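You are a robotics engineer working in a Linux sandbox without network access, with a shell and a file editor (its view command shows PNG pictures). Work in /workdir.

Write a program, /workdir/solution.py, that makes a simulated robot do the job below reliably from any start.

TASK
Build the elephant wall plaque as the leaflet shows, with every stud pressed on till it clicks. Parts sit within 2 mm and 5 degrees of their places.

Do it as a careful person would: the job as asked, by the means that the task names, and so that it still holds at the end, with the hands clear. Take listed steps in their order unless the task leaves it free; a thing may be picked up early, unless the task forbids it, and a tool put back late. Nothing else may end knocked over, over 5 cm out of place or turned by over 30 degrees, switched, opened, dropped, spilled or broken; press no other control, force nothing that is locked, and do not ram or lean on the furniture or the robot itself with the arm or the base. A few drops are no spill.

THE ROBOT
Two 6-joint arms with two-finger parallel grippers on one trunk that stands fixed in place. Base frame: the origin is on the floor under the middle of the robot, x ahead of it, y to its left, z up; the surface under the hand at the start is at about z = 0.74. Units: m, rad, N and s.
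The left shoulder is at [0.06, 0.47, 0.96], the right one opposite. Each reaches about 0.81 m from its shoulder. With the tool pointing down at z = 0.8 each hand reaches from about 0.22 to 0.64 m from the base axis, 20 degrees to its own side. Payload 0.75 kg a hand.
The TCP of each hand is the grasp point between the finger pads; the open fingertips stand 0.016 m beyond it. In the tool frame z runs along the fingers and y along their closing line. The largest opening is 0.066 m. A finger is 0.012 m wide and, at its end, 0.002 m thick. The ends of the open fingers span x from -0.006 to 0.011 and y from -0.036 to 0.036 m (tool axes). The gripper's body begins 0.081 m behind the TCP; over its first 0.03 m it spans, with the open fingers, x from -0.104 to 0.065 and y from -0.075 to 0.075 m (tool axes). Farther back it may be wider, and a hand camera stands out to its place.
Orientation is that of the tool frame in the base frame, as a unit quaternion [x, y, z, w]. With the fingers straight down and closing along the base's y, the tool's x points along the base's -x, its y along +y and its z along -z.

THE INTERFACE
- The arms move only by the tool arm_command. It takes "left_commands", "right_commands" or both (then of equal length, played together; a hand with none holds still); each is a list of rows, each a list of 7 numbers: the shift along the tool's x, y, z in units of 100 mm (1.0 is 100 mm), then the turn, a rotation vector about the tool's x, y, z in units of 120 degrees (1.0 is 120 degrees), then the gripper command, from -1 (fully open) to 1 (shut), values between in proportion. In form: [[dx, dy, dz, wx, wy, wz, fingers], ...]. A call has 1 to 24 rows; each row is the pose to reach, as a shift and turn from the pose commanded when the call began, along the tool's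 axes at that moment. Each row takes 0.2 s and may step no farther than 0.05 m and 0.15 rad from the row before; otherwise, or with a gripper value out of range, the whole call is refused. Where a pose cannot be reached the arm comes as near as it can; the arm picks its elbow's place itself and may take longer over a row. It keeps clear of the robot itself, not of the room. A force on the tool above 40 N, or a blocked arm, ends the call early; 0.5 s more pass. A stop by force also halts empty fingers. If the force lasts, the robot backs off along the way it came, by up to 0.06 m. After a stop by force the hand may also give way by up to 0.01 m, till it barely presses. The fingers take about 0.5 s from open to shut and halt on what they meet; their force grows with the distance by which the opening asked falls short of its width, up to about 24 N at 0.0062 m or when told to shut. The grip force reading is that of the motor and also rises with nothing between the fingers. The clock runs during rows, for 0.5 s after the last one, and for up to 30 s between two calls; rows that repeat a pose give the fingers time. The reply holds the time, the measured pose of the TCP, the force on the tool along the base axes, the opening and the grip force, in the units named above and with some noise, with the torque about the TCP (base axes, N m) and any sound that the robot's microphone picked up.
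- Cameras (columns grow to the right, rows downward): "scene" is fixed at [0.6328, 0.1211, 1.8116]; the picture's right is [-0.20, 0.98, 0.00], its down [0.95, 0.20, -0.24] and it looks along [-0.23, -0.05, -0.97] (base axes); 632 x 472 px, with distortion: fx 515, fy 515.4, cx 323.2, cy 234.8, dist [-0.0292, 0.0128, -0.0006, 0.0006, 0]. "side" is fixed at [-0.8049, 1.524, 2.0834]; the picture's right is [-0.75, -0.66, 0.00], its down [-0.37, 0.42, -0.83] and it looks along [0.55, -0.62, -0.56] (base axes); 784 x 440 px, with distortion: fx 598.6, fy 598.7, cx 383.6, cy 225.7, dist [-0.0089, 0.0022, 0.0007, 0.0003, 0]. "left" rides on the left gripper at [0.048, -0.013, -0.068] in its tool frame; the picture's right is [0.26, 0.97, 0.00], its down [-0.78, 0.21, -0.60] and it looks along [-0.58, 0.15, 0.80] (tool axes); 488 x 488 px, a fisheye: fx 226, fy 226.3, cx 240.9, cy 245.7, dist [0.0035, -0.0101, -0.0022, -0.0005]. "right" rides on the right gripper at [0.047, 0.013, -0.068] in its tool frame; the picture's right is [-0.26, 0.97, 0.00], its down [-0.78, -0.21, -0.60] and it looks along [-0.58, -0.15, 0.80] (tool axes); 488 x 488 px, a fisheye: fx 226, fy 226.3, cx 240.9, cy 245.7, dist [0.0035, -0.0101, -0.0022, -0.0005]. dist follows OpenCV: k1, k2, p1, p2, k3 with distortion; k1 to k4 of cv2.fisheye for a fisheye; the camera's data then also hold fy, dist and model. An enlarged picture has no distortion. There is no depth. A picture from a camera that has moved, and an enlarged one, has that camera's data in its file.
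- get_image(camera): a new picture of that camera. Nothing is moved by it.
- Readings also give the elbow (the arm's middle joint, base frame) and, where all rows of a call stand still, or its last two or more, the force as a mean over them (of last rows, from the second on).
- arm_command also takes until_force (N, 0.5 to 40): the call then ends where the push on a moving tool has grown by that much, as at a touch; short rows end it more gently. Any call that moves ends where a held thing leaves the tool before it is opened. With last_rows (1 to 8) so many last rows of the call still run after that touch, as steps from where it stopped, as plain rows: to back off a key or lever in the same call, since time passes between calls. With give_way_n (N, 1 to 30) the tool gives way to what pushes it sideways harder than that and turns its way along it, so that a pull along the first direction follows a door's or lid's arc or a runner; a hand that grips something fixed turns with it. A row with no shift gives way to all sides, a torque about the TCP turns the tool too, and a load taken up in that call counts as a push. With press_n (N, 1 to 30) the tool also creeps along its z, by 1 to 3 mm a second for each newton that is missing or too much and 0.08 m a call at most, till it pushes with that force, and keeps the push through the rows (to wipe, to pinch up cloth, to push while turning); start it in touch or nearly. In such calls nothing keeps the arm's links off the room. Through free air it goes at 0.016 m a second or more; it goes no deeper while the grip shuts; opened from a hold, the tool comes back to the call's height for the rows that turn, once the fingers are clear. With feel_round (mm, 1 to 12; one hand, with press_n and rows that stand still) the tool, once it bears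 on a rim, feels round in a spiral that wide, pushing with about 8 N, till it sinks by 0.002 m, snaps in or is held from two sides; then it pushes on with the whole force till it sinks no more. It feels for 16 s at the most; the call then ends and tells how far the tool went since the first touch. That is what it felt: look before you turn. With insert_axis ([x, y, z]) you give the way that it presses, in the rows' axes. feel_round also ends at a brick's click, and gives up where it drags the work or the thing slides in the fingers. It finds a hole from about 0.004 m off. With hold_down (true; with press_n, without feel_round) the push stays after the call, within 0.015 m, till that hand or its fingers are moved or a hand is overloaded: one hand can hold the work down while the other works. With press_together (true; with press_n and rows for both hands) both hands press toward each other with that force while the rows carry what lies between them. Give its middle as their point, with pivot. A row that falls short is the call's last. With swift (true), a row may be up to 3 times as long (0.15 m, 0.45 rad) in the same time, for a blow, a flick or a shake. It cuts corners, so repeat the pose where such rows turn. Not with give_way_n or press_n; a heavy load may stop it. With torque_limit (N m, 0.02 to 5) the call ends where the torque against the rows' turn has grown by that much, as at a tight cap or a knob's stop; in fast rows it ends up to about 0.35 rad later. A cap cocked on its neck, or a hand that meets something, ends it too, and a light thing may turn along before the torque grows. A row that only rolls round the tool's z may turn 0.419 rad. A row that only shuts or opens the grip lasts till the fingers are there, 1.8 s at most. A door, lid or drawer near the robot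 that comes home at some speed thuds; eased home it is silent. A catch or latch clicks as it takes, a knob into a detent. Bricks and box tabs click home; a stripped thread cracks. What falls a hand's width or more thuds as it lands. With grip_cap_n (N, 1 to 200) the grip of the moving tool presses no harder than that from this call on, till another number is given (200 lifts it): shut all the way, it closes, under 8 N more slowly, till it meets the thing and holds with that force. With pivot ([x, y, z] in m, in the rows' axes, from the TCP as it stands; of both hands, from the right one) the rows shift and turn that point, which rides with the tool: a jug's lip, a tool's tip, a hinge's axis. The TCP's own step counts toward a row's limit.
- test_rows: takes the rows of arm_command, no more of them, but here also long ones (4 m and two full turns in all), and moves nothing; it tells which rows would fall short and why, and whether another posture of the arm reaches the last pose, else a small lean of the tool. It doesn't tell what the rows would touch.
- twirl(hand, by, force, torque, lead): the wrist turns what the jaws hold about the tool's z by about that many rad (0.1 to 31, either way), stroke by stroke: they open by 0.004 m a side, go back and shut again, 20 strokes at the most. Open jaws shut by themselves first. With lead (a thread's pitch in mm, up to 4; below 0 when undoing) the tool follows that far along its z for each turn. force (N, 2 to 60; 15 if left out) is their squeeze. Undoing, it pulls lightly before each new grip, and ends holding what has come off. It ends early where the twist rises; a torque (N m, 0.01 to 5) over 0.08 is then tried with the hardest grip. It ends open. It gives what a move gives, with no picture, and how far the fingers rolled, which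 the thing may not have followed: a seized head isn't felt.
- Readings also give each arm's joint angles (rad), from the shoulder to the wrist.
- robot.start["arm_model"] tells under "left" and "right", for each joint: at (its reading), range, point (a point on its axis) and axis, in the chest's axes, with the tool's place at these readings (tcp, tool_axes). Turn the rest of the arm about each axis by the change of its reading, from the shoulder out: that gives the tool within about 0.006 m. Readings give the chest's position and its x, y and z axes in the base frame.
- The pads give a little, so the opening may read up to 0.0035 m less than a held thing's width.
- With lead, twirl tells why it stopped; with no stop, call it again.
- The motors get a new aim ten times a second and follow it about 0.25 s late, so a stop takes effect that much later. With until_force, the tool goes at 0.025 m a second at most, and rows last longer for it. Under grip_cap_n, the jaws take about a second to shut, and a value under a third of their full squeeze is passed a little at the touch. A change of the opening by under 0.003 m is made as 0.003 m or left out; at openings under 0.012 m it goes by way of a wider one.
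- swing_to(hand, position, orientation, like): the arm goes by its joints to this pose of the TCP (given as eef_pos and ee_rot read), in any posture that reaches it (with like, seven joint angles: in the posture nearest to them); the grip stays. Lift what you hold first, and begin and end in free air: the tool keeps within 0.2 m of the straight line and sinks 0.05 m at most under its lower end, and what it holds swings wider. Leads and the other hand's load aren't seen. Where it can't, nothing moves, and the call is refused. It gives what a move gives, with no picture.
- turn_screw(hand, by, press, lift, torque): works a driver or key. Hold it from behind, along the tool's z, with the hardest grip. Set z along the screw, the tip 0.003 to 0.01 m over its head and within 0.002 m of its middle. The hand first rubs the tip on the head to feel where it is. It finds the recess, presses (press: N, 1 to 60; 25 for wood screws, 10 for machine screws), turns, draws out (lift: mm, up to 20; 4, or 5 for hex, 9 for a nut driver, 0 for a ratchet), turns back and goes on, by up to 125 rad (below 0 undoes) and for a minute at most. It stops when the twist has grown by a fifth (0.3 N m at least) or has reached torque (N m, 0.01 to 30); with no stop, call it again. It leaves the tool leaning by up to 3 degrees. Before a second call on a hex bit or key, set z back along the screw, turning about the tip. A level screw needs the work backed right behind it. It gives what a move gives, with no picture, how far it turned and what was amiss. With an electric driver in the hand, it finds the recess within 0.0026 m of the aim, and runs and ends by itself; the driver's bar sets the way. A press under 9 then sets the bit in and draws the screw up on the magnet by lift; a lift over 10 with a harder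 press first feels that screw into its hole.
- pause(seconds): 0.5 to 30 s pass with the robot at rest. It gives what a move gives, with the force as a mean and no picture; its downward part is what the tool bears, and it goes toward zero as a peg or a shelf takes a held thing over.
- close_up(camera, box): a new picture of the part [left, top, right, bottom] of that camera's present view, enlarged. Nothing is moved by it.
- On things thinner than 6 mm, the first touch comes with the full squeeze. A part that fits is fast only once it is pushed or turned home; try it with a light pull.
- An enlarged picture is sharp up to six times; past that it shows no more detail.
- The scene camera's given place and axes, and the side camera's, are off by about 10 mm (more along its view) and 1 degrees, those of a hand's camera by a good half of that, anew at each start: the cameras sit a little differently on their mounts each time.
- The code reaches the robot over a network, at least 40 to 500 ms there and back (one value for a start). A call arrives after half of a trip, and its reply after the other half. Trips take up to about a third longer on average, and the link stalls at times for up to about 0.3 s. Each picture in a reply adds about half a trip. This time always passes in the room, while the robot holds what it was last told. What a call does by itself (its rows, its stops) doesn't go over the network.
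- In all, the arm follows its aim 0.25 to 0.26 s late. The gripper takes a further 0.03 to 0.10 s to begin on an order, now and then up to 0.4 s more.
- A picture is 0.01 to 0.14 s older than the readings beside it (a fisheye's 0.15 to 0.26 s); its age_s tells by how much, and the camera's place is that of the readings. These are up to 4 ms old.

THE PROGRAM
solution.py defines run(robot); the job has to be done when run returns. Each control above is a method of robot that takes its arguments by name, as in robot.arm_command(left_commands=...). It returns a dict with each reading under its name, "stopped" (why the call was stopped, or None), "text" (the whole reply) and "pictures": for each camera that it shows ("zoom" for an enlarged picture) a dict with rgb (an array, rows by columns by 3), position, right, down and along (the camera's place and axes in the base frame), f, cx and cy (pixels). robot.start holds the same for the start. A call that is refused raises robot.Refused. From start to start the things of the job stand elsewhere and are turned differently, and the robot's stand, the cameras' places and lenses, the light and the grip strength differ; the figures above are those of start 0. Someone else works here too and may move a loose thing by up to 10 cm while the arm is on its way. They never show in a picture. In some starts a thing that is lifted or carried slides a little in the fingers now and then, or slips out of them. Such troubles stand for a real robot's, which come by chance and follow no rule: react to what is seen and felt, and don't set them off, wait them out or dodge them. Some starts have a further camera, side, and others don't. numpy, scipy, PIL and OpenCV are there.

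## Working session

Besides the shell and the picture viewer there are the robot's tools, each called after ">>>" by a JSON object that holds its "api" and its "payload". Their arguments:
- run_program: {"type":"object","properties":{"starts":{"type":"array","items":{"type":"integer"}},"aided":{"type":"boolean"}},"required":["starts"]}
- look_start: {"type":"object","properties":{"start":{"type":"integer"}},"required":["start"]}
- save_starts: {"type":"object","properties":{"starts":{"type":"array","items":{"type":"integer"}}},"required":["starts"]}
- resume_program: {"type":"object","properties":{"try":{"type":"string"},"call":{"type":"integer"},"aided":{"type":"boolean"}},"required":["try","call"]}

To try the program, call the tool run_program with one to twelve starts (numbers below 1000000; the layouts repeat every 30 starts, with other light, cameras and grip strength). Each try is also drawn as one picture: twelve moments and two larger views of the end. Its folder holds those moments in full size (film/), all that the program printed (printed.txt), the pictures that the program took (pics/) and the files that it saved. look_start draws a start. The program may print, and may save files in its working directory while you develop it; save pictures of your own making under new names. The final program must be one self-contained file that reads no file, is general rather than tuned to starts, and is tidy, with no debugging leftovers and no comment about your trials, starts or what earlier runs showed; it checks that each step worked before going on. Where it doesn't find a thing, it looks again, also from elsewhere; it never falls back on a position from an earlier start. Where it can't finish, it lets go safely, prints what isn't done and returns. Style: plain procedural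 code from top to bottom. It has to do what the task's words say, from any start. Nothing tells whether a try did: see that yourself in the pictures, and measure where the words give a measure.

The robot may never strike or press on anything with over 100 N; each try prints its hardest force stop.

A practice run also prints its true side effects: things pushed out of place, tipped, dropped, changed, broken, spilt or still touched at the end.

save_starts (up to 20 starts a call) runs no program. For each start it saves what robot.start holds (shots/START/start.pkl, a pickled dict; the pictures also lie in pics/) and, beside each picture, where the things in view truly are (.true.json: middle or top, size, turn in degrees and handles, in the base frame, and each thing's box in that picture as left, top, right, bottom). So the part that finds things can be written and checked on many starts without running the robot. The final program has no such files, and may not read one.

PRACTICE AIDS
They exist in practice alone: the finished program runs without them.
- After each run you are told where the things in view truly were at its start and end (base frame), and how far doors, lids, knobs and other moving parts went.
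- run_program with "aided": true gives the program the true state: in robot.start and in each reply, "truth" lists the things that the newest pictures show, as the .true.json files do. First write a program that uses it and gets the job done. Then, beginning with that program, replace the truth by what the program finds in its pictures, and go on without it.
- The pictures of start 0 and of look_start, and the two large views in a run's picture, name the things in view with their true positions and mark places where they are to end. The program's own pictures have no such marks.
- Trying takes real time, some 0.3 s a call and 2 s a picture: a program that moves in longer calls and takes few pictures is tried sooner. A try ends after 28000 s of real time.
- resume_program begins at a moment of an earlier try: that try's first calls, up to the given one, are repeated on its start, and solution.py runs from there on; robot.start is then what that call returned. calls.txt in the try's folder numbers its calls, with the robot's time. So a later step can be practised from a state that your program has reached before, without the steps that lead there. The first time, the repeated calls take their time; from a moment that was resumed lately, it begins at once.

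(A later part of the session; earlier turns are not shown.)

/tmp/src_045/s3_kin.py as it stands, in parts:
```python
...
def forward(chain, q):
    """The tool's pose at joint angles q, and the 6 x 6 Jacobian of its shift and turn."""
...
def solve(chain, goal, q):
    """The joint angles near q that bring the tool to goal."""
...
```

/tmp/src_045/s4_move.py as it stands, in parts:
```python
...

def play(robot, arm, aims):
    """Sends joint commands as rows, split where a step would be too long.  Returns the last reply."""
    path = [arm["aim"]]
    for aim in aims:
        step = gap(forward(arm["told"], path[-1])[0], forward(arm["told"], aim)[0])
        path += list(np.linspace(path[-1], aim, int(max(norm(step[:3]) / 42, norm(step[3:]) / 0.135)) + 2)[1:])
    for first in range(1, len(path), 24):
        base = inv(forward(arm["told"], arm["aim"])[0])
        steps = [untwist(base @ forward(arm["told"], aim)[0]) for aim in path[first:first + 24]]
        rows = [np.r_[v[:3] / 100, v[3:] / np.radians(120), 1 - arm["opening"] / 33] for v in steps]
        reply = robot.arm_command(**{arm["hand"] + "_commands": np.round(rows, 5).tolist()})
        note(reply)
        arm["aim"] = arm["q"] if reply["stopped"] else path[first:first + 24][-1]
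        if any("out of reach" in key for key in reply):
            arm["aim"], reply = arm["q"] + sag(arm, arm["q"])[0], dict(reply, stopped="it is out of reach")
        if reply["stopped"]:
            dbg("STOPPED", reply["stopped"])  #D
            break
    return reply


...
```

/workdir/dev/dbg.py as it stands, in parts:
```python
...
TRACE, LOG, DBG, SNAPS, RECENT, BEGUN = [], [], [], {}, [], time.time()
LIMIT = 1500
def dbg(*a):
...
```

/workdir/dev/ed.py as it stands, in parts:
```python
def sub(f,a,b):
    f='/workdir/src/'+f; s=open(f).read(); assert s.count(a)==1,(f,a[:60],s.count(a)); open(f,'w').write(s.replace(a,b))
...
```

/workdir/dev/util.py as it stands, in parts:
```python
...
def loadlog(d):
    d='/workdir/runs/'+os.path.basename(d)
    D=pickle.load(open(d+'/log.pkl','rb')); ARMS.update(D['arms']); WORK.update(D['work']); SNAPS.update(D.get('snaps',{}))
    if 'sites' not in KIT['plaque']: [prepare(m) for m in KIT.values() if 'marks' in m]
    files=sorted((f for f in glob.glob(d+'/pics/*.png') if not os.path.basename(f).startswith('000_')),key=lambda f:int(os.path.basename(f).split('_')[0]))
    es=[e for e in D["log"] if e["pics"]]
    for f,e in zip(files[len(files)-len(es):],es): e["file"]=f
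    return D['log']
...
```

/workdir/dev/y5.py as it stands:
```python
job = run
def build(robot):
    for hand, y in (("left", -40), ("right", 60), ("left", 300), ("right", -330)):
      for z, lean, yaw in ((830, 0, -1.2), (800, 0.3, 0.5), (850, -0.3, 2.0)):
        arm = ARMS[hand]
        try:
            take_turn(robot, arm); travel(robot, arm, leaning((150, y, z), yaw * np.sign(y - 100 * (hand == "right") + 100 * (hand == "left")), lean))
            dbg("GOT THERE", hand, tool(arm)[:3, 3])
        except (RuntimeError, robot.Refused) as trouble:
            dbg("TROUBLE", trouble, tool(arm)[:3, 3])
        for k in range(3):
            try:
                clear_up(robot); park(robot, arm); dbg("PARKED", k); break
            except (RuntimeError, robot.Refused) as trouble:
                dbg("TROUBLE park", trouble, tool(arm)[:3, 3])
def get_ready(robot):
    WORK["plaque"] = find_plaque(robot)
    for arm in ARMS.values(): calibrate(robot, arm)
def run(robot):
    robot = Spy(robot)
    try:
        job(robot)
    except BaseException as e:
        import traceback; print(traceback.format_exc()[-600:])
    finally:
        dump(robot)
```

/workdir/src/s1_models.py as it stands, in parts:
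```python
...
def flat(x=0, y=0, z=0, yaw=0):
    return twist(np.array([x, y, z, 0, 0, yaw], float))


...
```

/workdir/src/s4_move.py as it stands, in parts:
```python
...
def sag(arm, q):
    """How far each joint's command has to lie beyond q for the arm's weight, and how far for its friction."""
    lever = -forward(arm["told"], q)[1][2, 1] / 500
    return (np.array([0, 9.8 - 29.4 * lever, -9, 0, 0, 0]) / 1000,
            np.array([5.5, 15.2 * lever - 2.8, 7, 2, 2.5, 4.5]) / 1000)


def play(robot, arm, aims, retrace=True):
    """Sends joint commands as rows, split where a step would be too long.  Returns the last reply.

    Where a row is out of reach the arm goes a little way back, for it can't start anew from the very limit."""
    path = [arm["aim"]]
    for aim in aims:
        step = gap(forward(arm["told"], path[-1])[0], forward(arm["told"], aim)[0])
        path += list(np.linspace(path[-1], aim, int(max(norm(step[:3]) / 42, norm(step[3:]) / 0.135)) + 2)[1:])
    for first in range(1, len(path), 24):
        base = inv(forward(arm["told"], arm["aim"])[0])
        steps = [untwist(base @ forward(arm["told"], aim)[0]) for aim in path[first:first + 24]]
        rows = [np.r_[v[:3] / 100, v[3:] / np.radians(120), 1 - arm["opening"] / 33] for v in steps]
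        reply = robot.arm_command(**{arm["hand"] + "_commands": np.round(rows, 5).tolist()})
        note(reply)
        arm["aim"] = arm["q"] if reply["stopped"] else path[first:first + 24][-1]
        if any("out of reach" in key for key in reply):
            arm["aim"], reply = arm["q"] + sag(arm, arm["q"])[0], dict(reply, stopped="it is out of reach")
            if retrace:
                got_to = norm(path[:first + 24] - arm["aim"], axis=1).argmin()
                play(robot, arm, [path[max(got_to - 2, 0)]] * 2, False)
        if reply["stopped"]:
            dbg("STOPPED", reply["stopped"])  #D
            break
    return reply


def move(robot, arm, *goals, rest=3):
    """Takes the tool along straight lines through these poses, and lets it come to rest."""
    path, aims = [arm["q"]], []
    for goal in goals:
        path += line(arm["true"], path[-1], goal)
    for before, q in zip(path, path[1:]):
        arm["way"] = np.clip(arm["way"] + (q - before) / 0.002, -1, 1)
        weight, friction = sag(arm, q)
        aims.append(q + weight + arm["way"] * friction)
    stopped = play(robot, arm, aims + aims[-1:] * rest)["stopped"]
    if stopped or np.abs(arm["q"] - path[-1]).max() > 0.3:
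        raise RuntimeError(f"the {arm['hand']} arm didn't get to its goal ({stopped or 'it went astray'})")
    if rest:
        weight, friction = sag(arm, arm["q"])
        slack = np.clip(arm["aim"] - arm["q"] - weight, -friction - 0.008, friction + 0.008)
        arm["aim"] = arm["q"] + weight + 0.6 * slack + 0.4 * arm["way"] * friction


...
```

```bash
cd /workdir/dev && cat > e_.py <<'E'
from ed import *
sub('s4_move.py','''def play(robot, arm, aims, retrace=True):
    """Sends joint commands as rows, split where a step would be too long.  Returns the last reply.

    Where a row is out of reach the arm goes a little way back, for it can't start anew from the very limit."""
''','''def play(robot, arm, aims):
    """Sends joint commands as rows, split where a step would be too long.  Returns the last reply."""
''')
sub('s4_move.py','''        if any("out of reach" in key for key in reply):
            arm["aim"], reply = arm["q"] + sag(arm, arm["q"])[0], dict(reply, stopped="it is out of reach")
            if retrace:
                got_to = norm(path[:first + 24] - arm["aim"], axis=1).argmin()
                play(robot, arm, [path[max(got_to - 2, 0)]] * 2, False)
''','''        for reason in [reply[key] for key in reply if "out of reach" in key]:
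            arm["aim"], reply = arm["q"] + sag(arm, arm["q"])[0], dict(reply, stopped=reason)
''')
sub('s4_move.py','''    if stopped or np.abs(arm["q"] - path[-1]).max() > 0.3:
''','''    if "robot's body" in str(stopped):      # under the edge of its stand a hand can't rise
        play(robot, arm, [solve(arm["told"], flat(x=35) @ forward(arm["told"], arm["aim"])[0], arm["aim"])] * 2)
    if stopped or np.abs(arm["q"] - path[-1]).max() > 0.3:
''')
E
python e_.py; cd ..; sh dev/mk.sh y5.py
```

```text
(no output)
```

>>> {"api": "run_program", "payload": {"starts": [7], "aided": true}}

```text
start 7: the program ran to its end; ended at 337 s after 136 calls; force stops 0; side effects: none; picture: runs/055_start7/film.png
truly, at the start (base frame, m): elephant plaque middle [0.476, 0.11, 0.765], turned 175.0 degrees; elephant body middle [0.393, 0.387, 0.75], turned -90.0 degrees; elephant trunk middle [0.493, 0.449, 0.75], turned -90.0 degrees; red howdah middle [0.591, -0.192, 0.75], turned -84.0 degrees; elephant head middle [0.493, 0.325, 0.75], turned -90.0 degrees; saddle cloth middle [0.709, 0.352, 0.745], turned -96.0 degrees; elephant ear middle [0.611, 0.434, 0.75], turned 130.0 degrees; elephant leg middle [0.395, -0.194, 0.75], turned -84.0 degrees; elephant leg middle [0.401, -0.249, 0.75], turned -84.0 degrees; elephant leg middle [0.406, -0.305, 0.75], turned -84.0 degrees; elephant leg middle [0.412, -0.361, 0.75], turned -84.0 degrees; mirror stud middle [0.505, -0.19, 0.75], turned 23.0 degrees; mirror stud middle [0.523, -0.227, 0.75], turned -84.0 degrees; mirror stud middle [0.527, -0.271, 0.75], turned -84.0 degrees; mirror stud middle [0.531, -0.314, 0.75], turned -84.0 degrees; mirror stud middle [0.535, -0.356, 0.75], turned -84.0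 degrees
truly, at the end (base frame, m): elephant plaque middle [0.476, 0.11, 0.765], turned 175.0 degrees; elephant body middle [0.393, 0.387, 0.75], turned -90.0 degrees; elephant trunk middle [0.493, 0.449, 0.75], turned -90.0 degrees; red howdah middle [0.591, -0.192, 0.75], turned -84.0 degrees; elephant head middle [0.493, 0.325, 0.75], turned -90.0 degrees; saddle cloth middle [0.709, 0.352, 0.745], turned -96.0 degrees; elephant ear middle [0.611, 0.434, 0.75], turned 130.0 degrees; elephant leg middle [0.395, -0.194, 0.75], turned -84.0 degrees; elephant leg middle [0.401, -0.249, 0.75], turned -84.0 degrees; elephant leg middle [0.406, -0.305, 0.75], turned -84.0 degrees; elephant leg middle [0.412, -0.361, 0.75], turned -84.0 degrees; mirror stud middle [0.505, -0.19, 0.75], turned 23.0 degrees; mirror stud middle [0.523, -0.227, 0.75], turned -84.0 degrees; mirror stud middle [0.527, -0.271, 0.75], turned -84.0 degrees; mirror stud middle [0.531, -0.314, 0.75], turned -84.0 degrees; mirror stud middle [0.535, -0.356, 0.75], turned -84.0 degrees
Not fitted: body, leg, leg, leg, leg, howdah, trunk, cloth, head, ear, yellow stud, yellow stud, yellow stud, yellow stud, mirror stud, mirror stud, mirror stud, mirror stud, mirror stud, black stud.
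```

```bash
cd /workdir; grep 'GOT\|PARK\|TROUBLE' runs/055_start7/dbg.txt | sed 's/arm didn.t get to its goal//; s/the arm would meet the//' | cut -c1-150
```

```text
[43] GOT THERE left [192.68 -35.26 831.34]
[47] TROUBLE park the left  (row 1 (row 1:  robot's body; short by 0.023 m and 0.017 rad)) [193.65 -38.32 833.19]
[51] TROUBLE park the left  (row 1 (row 1:  robot's body; short by 0.026 m and 0.017 rad)) [209.64 -45.95 832.64]
[55] PARKED 2
[57] TROUBLE the left  (row 24 (row 24:  robot's body; short by 0.022 m and 0.0 rad)) [208.66 -46.62 829.64]
[61] PARKED 0
[62] TROUBLE the left  (row 19 (row 19: joint 6 at its end (1 is at the shoulder); short by 0.009 m and 0.035 rad)) [265.31 -35.86 855.55]
[65] PARKED 0
[67] GOT THERE right [194.91  53.44 832.11]
[71] TROUBLE park the right  (row 1 (row 1:  robot's body; short by 0.02 m and 0.0 rad)) [194.96  53.3  833.5 ]
[75] TROUBLE park the right  (row 1 (row 1:  robot's body; short by 0.024 m and 0.0 rad)) [195.06  53.9  833.76]
[79] TROUBLE park the right  (row 1 (row 1:  robot's body; short by 0.025 m and 0.0 rad)) [195.15  53.93 833.96]
[81] TROUBLE the right  (row 1 (row 1:  robot's body; short by 0.026 m and 0.0 rad)) [195.1   54.   833.93]
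[85] TROUBLE park the right  (row 1 (row 1:  robot's body; short by 0.023 m and 0.0 rad)) [198.08  62.52 833.31]
[89] TROUBLE park the right  (row 1 (row 1:  robot's body; short by 0.014 m and 0.0 rad)) [214.42  69.36 830.73]
[93] PARKED 2
[97] GOT THERE right [134.48  65.95 846.63]
[103] PARKED 0
[105] TROUBLE the left  (row 16 (row 16:  robot's body; short by 0.008 m and 0.0 rad)) [234.73 300.18 827.75]
[108] PARKED 0
[110] TROUBLE the left  (row 13 (row 13:  robot's body; short by 0.022 m and 0.0 rad)) [224.07 300.64 821.21]
[113] PARKED 0
[115] GOT THERE left [143.64 303.36 849.38]
[119] PARKED 0
[121] TROUBLE the right  (row 16 (row 16:  robot's body; short by 0.023 m and 0.0 rad)) [ 226.69 -329.79  828.62]
[124] PARKED 0
[126] TROUBLE the right  (row 12 (row 12:  robot's body; short by 0.013 m and 0.0 rad)) [ 213.91 -334.52  821.09]
[129] PARKED 0
[131] TROUBLE the right  (row 24 (row 24:  robot's body; short by 0.006 m and 0.0 rad)) [ 202.26 -333.22  844.27]
[134] PARKED 0
```

```bash
cd /workdir/dev; python - <<'E'
from util import *
L=loadlog('055_start7')
for i,e in enumerate(L):
    r=e['reply']
    if 43<=i+1<=55 or 66<=i+1<=93:
        h='left' if i<60 else 'right'
        if h+'_commands' in e['args']: print(i+1,len(e['args'][h+'_commands']),np.array(e['args'][h+'_commands'][0])[:6]*100,np.array(r[h+'_joint angles']),np.array(r[h+'_eef_pos'])*1000,[r[k][-32:] for k in r if 'reach' in k])
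E
```

```text
43 6 [  8.04 -20.89   1.03  -0.01   0.07  -0.03] [1.27 0.78 0.   1.1  0.   1.28 0.15] [216.3 -42.3 839.9] []
44 2 [-3.73  6.13  4.48 -0.23 -0.15 -0.5 ] [ 1.28  0.78  0.    1.09 -0.    1.29  0.15] [216.3 -42.1 841. ] []
46 24 [-9.63 23.93  4.08 -0.25  0.5   0.01] [ 1.28  0.78  0.    1.09 -0.01  1.29  0.15] [216.2 -42.3 841.1] [' short by 0.023 m and 0.017 rad)']
47 2 [-14.99  31.63   0.26   0.    -0.    -0.  ] [ 1.28  0.81  0.    1.05 -0.    1.32  0.11] [217.4 -45.5 841.9] ['y; short by 0.017 m and 0.0 rad)']
48 2 [-0.  0.  0. -0.  0. -0.] [1.28 0.81 0.   1.04 0.   1.32 0.11] [217.  -46.  841.7] []
50 24 [-9.46 23.02  5.36  0.24  0.36 -0.06] [1.28 0.81 0.   1.04 0.   1.32 0.11] [217.  -46.3 841.7] [' short by 0.026 m and 0.017 rad)']
51 2 [-13.85  32.14   0.01   0.    -0.     0.  ] [1.24 0.85 0.   0.96 0.02 1.36 0.06] [233.2 -53.1 841.4] []
52 2 [  1.26 -19.72  -0.33   0.77  -0.15   0.94] [1.27 0.85 0.   0.96 0.03 1.35 0.06] [218.  -58.8 841.3] []
54 24 [-7.84  7.42  5.56  0.95  0.2   0.85] [ 0.24 -0.22  0.    2.21  0.04  1.22  0.2 ] [306.  403.6 945.3] []
55 1 [-0. -0. -0. -0. -0. -0.] [ 0.24 -0.22  0.    2.21  0.04  1.22  0.2 ] [305.7 403.8 945.3] []
66 24 [ 1.2  24.6   9.4   0.25  0.39 -2.92] [1.26 0.77 0.   1.13 0.01 1.28 0.01] [220.1  34.1 838.6] []
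67 6 [ 7.69 21.02  0.73 -0.    0.04  0.01] [ 1.27  0.73  0.    1.2  -0.01  1.23  0.1 ] [216.2  27.9 841. ] []
69 2 [-3.49 -6.31  3.73  0.35 -0.2   0.36] [ 1.27  0.72  0.    1.2  -0.02  1.23  0.1 ] [216.1  28.  841.4] []
70 24 [ -9.5  -22.89   4.89   0.2    0.34  -0.11] [ 1.27  0.72  0.    1.2  -0.02  1.24  0.1 ] [216.4  27.8 842.3] ['dy; short by 0.02 m and 0.0 rad)']
71 2 [-13.49 -32.28   0.8   -0.    -0.     0.  ] [ 1.27  0.72  0.    1.2  -0.02  1.24  0.1 ] [216.3  27.8 842.4] ['y; short by 0.035 m and 0.0 rad)']
73 2 [0.01 0.   0.03 0.01 0.04 0.  ] [ 1.27  0.73  0.    1.2  -0.02  1.24  0.1 ] [216.2  27.8 842.5] []
74 24 [ -9.19 -22.85   5.2   -0.07   0.4    0.02] [ 1.27  0.73  0.    1.19 -0.02  1.24  0.1 ] [216.2  27.8 842.6] ['y; short by 0.024 m and 0.0 rad)']
75 2 [-13.39 -32.33   0.77  -0.    -0.     0.  ] [ 1.27  0.73  0.    1.19 -0.02  1.25  0.09] [216.4  28.4 842.7] ['dy; short by 0.03 m and 0.0 rad)']
77 2 [-0.06 -0.02 -0.03 -0.01  0.03 -0.05] [ 1.27  0.73  0.    1.18 -0.02  1.25  0.09] [216.4  28.4 842.8] []
78 24 [ -8.87 -23.03   5.2   -0.09   0.4    0.07] [ 1.27  0.73  0.    1.18 -0.02  1.25  0.09] [216.5  28.5 842.8] ['y; short by 0.025 m and 0.0 rad)']
79 2 [-12.97 -32.5    0.74  -0.    -0.     0.  ] [ 1.27  0.73  0.    1.18 -0.02  1.25  0.09] [216.5  28.5 842.9] ['y; short by 0.035 m and 0.0 rad)']
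80 24 [ -8.82 -23.03   5.29  -0.09   0.4    0.06] [ 1.27  0.73  0.    1.18 -0.02  1.25  0.09] [216.4  28.5 842.9] ['y; short by 0.026 m and 0.0 rad)']
81 2 [-12.95 -32.51   0.73  -0.    -0.     0.  ] [ 1.27  0.73  0.    1.18 -0.02  1.25  0.09] [216.4  28.5 842.9] ['y; short by 0.035 m and 0.0 rad)']
83 2 [-0.   -0.   -0.09 -0.   -0.    0.  ] [ 1.27  0.73  0.    1.18 -0.02  1.25  0.09] [216.4  28.6 843. ] []
84 24 [ -8.97 -23.55   5.27   0.04   0.4    0.02] [ 1.27  0.73  0.    1.18 -0.02  1.26  0.09] [216.4  28.7 843. ] ['y; short by 0.023 m and 0.0 rad)']
85 2 [-12.88 -32.53   0.7   -0.    -0.     0.  ] [1.27 0.77 0.   1.11 0.   1.29 0.02] [219.2  37.2 842.4] []
87 2 [ 3.63 32.59 -0.65 -1.    0.14 -2.23] [1.27 0.77 0.   1.11 0.01 1.29 0.02] [217.2  37.6 842.8] []
88 24 [ -6.87 -20.91   4.74  -0.36   0.48   0.03] [1.27 0.78 0.   1.1  0.01 1.3  0.01] [217.3  38.6 842.7] ['y; short by 0.014 m and 0.0 rad)']
89 2 [-10.69 -33.33  -0.25   0.    -0.    -0.  ] [ 1.23  0.83  0.    1.01  0.02  1.34 -0.06] [235.1  44.5 839.9] []
91 2 [-0.6  17.95  2.19 -0.83  0.07 -1.09] [ 1.25  0.83  0.    1.    0.05  1.35 -0.06] [220.8  49.3 839.8] []
92 24 [-6.44 -8.51  5.34 -1.01  0.57 -0.81] [ 0.23 -0.17  0.    2.17  0.01  1.21  0.09] [ 318.9 -407.   942.3] []
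93 2 [ -2.3  -22.79  -9.57  -0.04  -0.66   2.84] [ 0.15 -0.19  0.    2.17  0.01  1.23  0.07] [ 319.7 -430.8  947.1] []
```

```bash
cd /workdir/dev; python - <<'E'
from util import *
L=loadlog('055_start7')
for i,e in enumerate(L):
    r=e['reply']
    if i+1 in (43,46,47,50,51,52,67,70,71,85,87,89):
        h='left' if i<60 else 'right'
        print(i+1,r['clock'],np.array(r[h+'_ft_force']),np.array(r[h+'_elbow']),[ (k,r[k]) for k in r if 'reach' in k or k in ('note','heard')])
print(list(L[84]['reply']))
E
ls ../runs/055_start7/film; sed -n '43p;67p;85p' ../runs/055_start7/calls.txt
```

```text
43 123.0 [ 13.  -10.7  -5.1] [0.13 0.23 1.13] []
46 126.7 [ 4.8 10.6 -2. ] [0.13 0.23 1.13] [('left hand out of reach, approached as far as the arm can', "row 1 (row 1: the arm would meet the robot's body; short by 0.023 m and 0.017 rad)")]
47 127.8 [-0.5 16.8  1.3] [0.14 0.22 1.13] [('left hand out of reach, approached as far as the arm can', "row 1 (row 1: the arm would meet the robot's body; short by 0.017 m and 0.0 rad)")]
50 131.5 [ 0.1 13.9  1.9] [0.13 0.22 1.12] [('left hand out of reach, approached as far as the arm can', "row 1 (row 1: the arm would meet the robot's body; short by 0.026 m and 0.017 rad)")]
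51 132.8 [-5.  14.2  0.4] [0.15 0.22 1.11] []
52 134.0 [ 2.1 -7.   1.4] [0.14 0.22 1.11] []
67 178.7 [17.2 17.  -3.8] [ 0.13 -0.24  1.14] []
70 182.3 [ 5.4 -9.9 -1.8] [ 0.13 -0.24  1.15] [('right hand out of reach, approached as far as the arm can', "row 1 (row 1: the arm would meet the robot's body; short by 0.02 m and 0.0 rad)")]
71 183.5 [ 6.6 -9.4 -1.9] [ 0.13 -0.24  1.15] [('right hand out of reach, approached as far as the arm can', "row 1 (row 1: the arm would meet the robot's body; short by 0.035 m and 0.0 rad)")]
85 200.2 [ -4.6 -14.    0.1] [ 0.14 -0.23  1.13] []
87 202.8 [  1.6 -12.7  -1.7] [ 0.14 -0.23  1.13] []
89 205.2 [ -5.2 -12.5   0. ] [ 0.15 -0.22  1.12] []
['stopped', 'clock', 'left_eef_pos', 'left_ee_rot', 'left_ft_force', 'left_ft_torque', 'left_gripper_width', 'left_grip_force', 'left_joint angles', 'left_elbow', 'right_eef_pos', 'right_ee_rot', 'right_ft_force', 'right_ft_torque', 'right_gripper_width', 'right_grip_force', 'right_joint angles', 'right_elbow', "right joints allow a turn about the tool's z of", 'chest position', 'chest axes', 'truth']
00_0s.png
01_20s.png
02_44s.png
03_64s.png
04_85s.png
05_101s.png
06_130s.png
07_157s.png
08_196s.png
09_235s.png
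10_295s.png
11_337s.png
43 123.0 s arm_command
67 178.7 s arm_command
85 200.2 s arm_command
```

```bash
cd /workdir && sed -i 's/forward(arm\["told"\], arm\["aim"\])\[0\], arm\["aim"\])\] \* 2)/forward(arm["told"], arm["aim"])[0], arm["aim"])] * 4)/' src/s4_move.py && sed -i 's/# under the edge of its stand a hand can.t rise/# close to its stand the robot lets an arm go no further/' src/s4_move.py && grep -n -A1 "robot's body" src/s4_move.py && sed -i 's/^LIMIT = 1500/LIMIT = 6000/' dev/dbg.py && cat dev/full.py && sh dev/mk.sh full.py
rm -rf runs/052_* runs/054_* runs/055_*
```

```text
92:    if "robot's body" in str(stopped):      # close to its stand the robot lets an arm go no further
93-        play(robot, arm, [solve(arm["told"], flat(x=35) @ forward(arm["told"], arm["aim"])[0], arm["aim"])] * 4)
job = run
def run(robot):
    robot = Spy(robot)
    try:
        job(robot)
    except BaseException as e:
        import traceback; print(traceback.format_exc()[-400:])
    finally:
        dump(robot)
```

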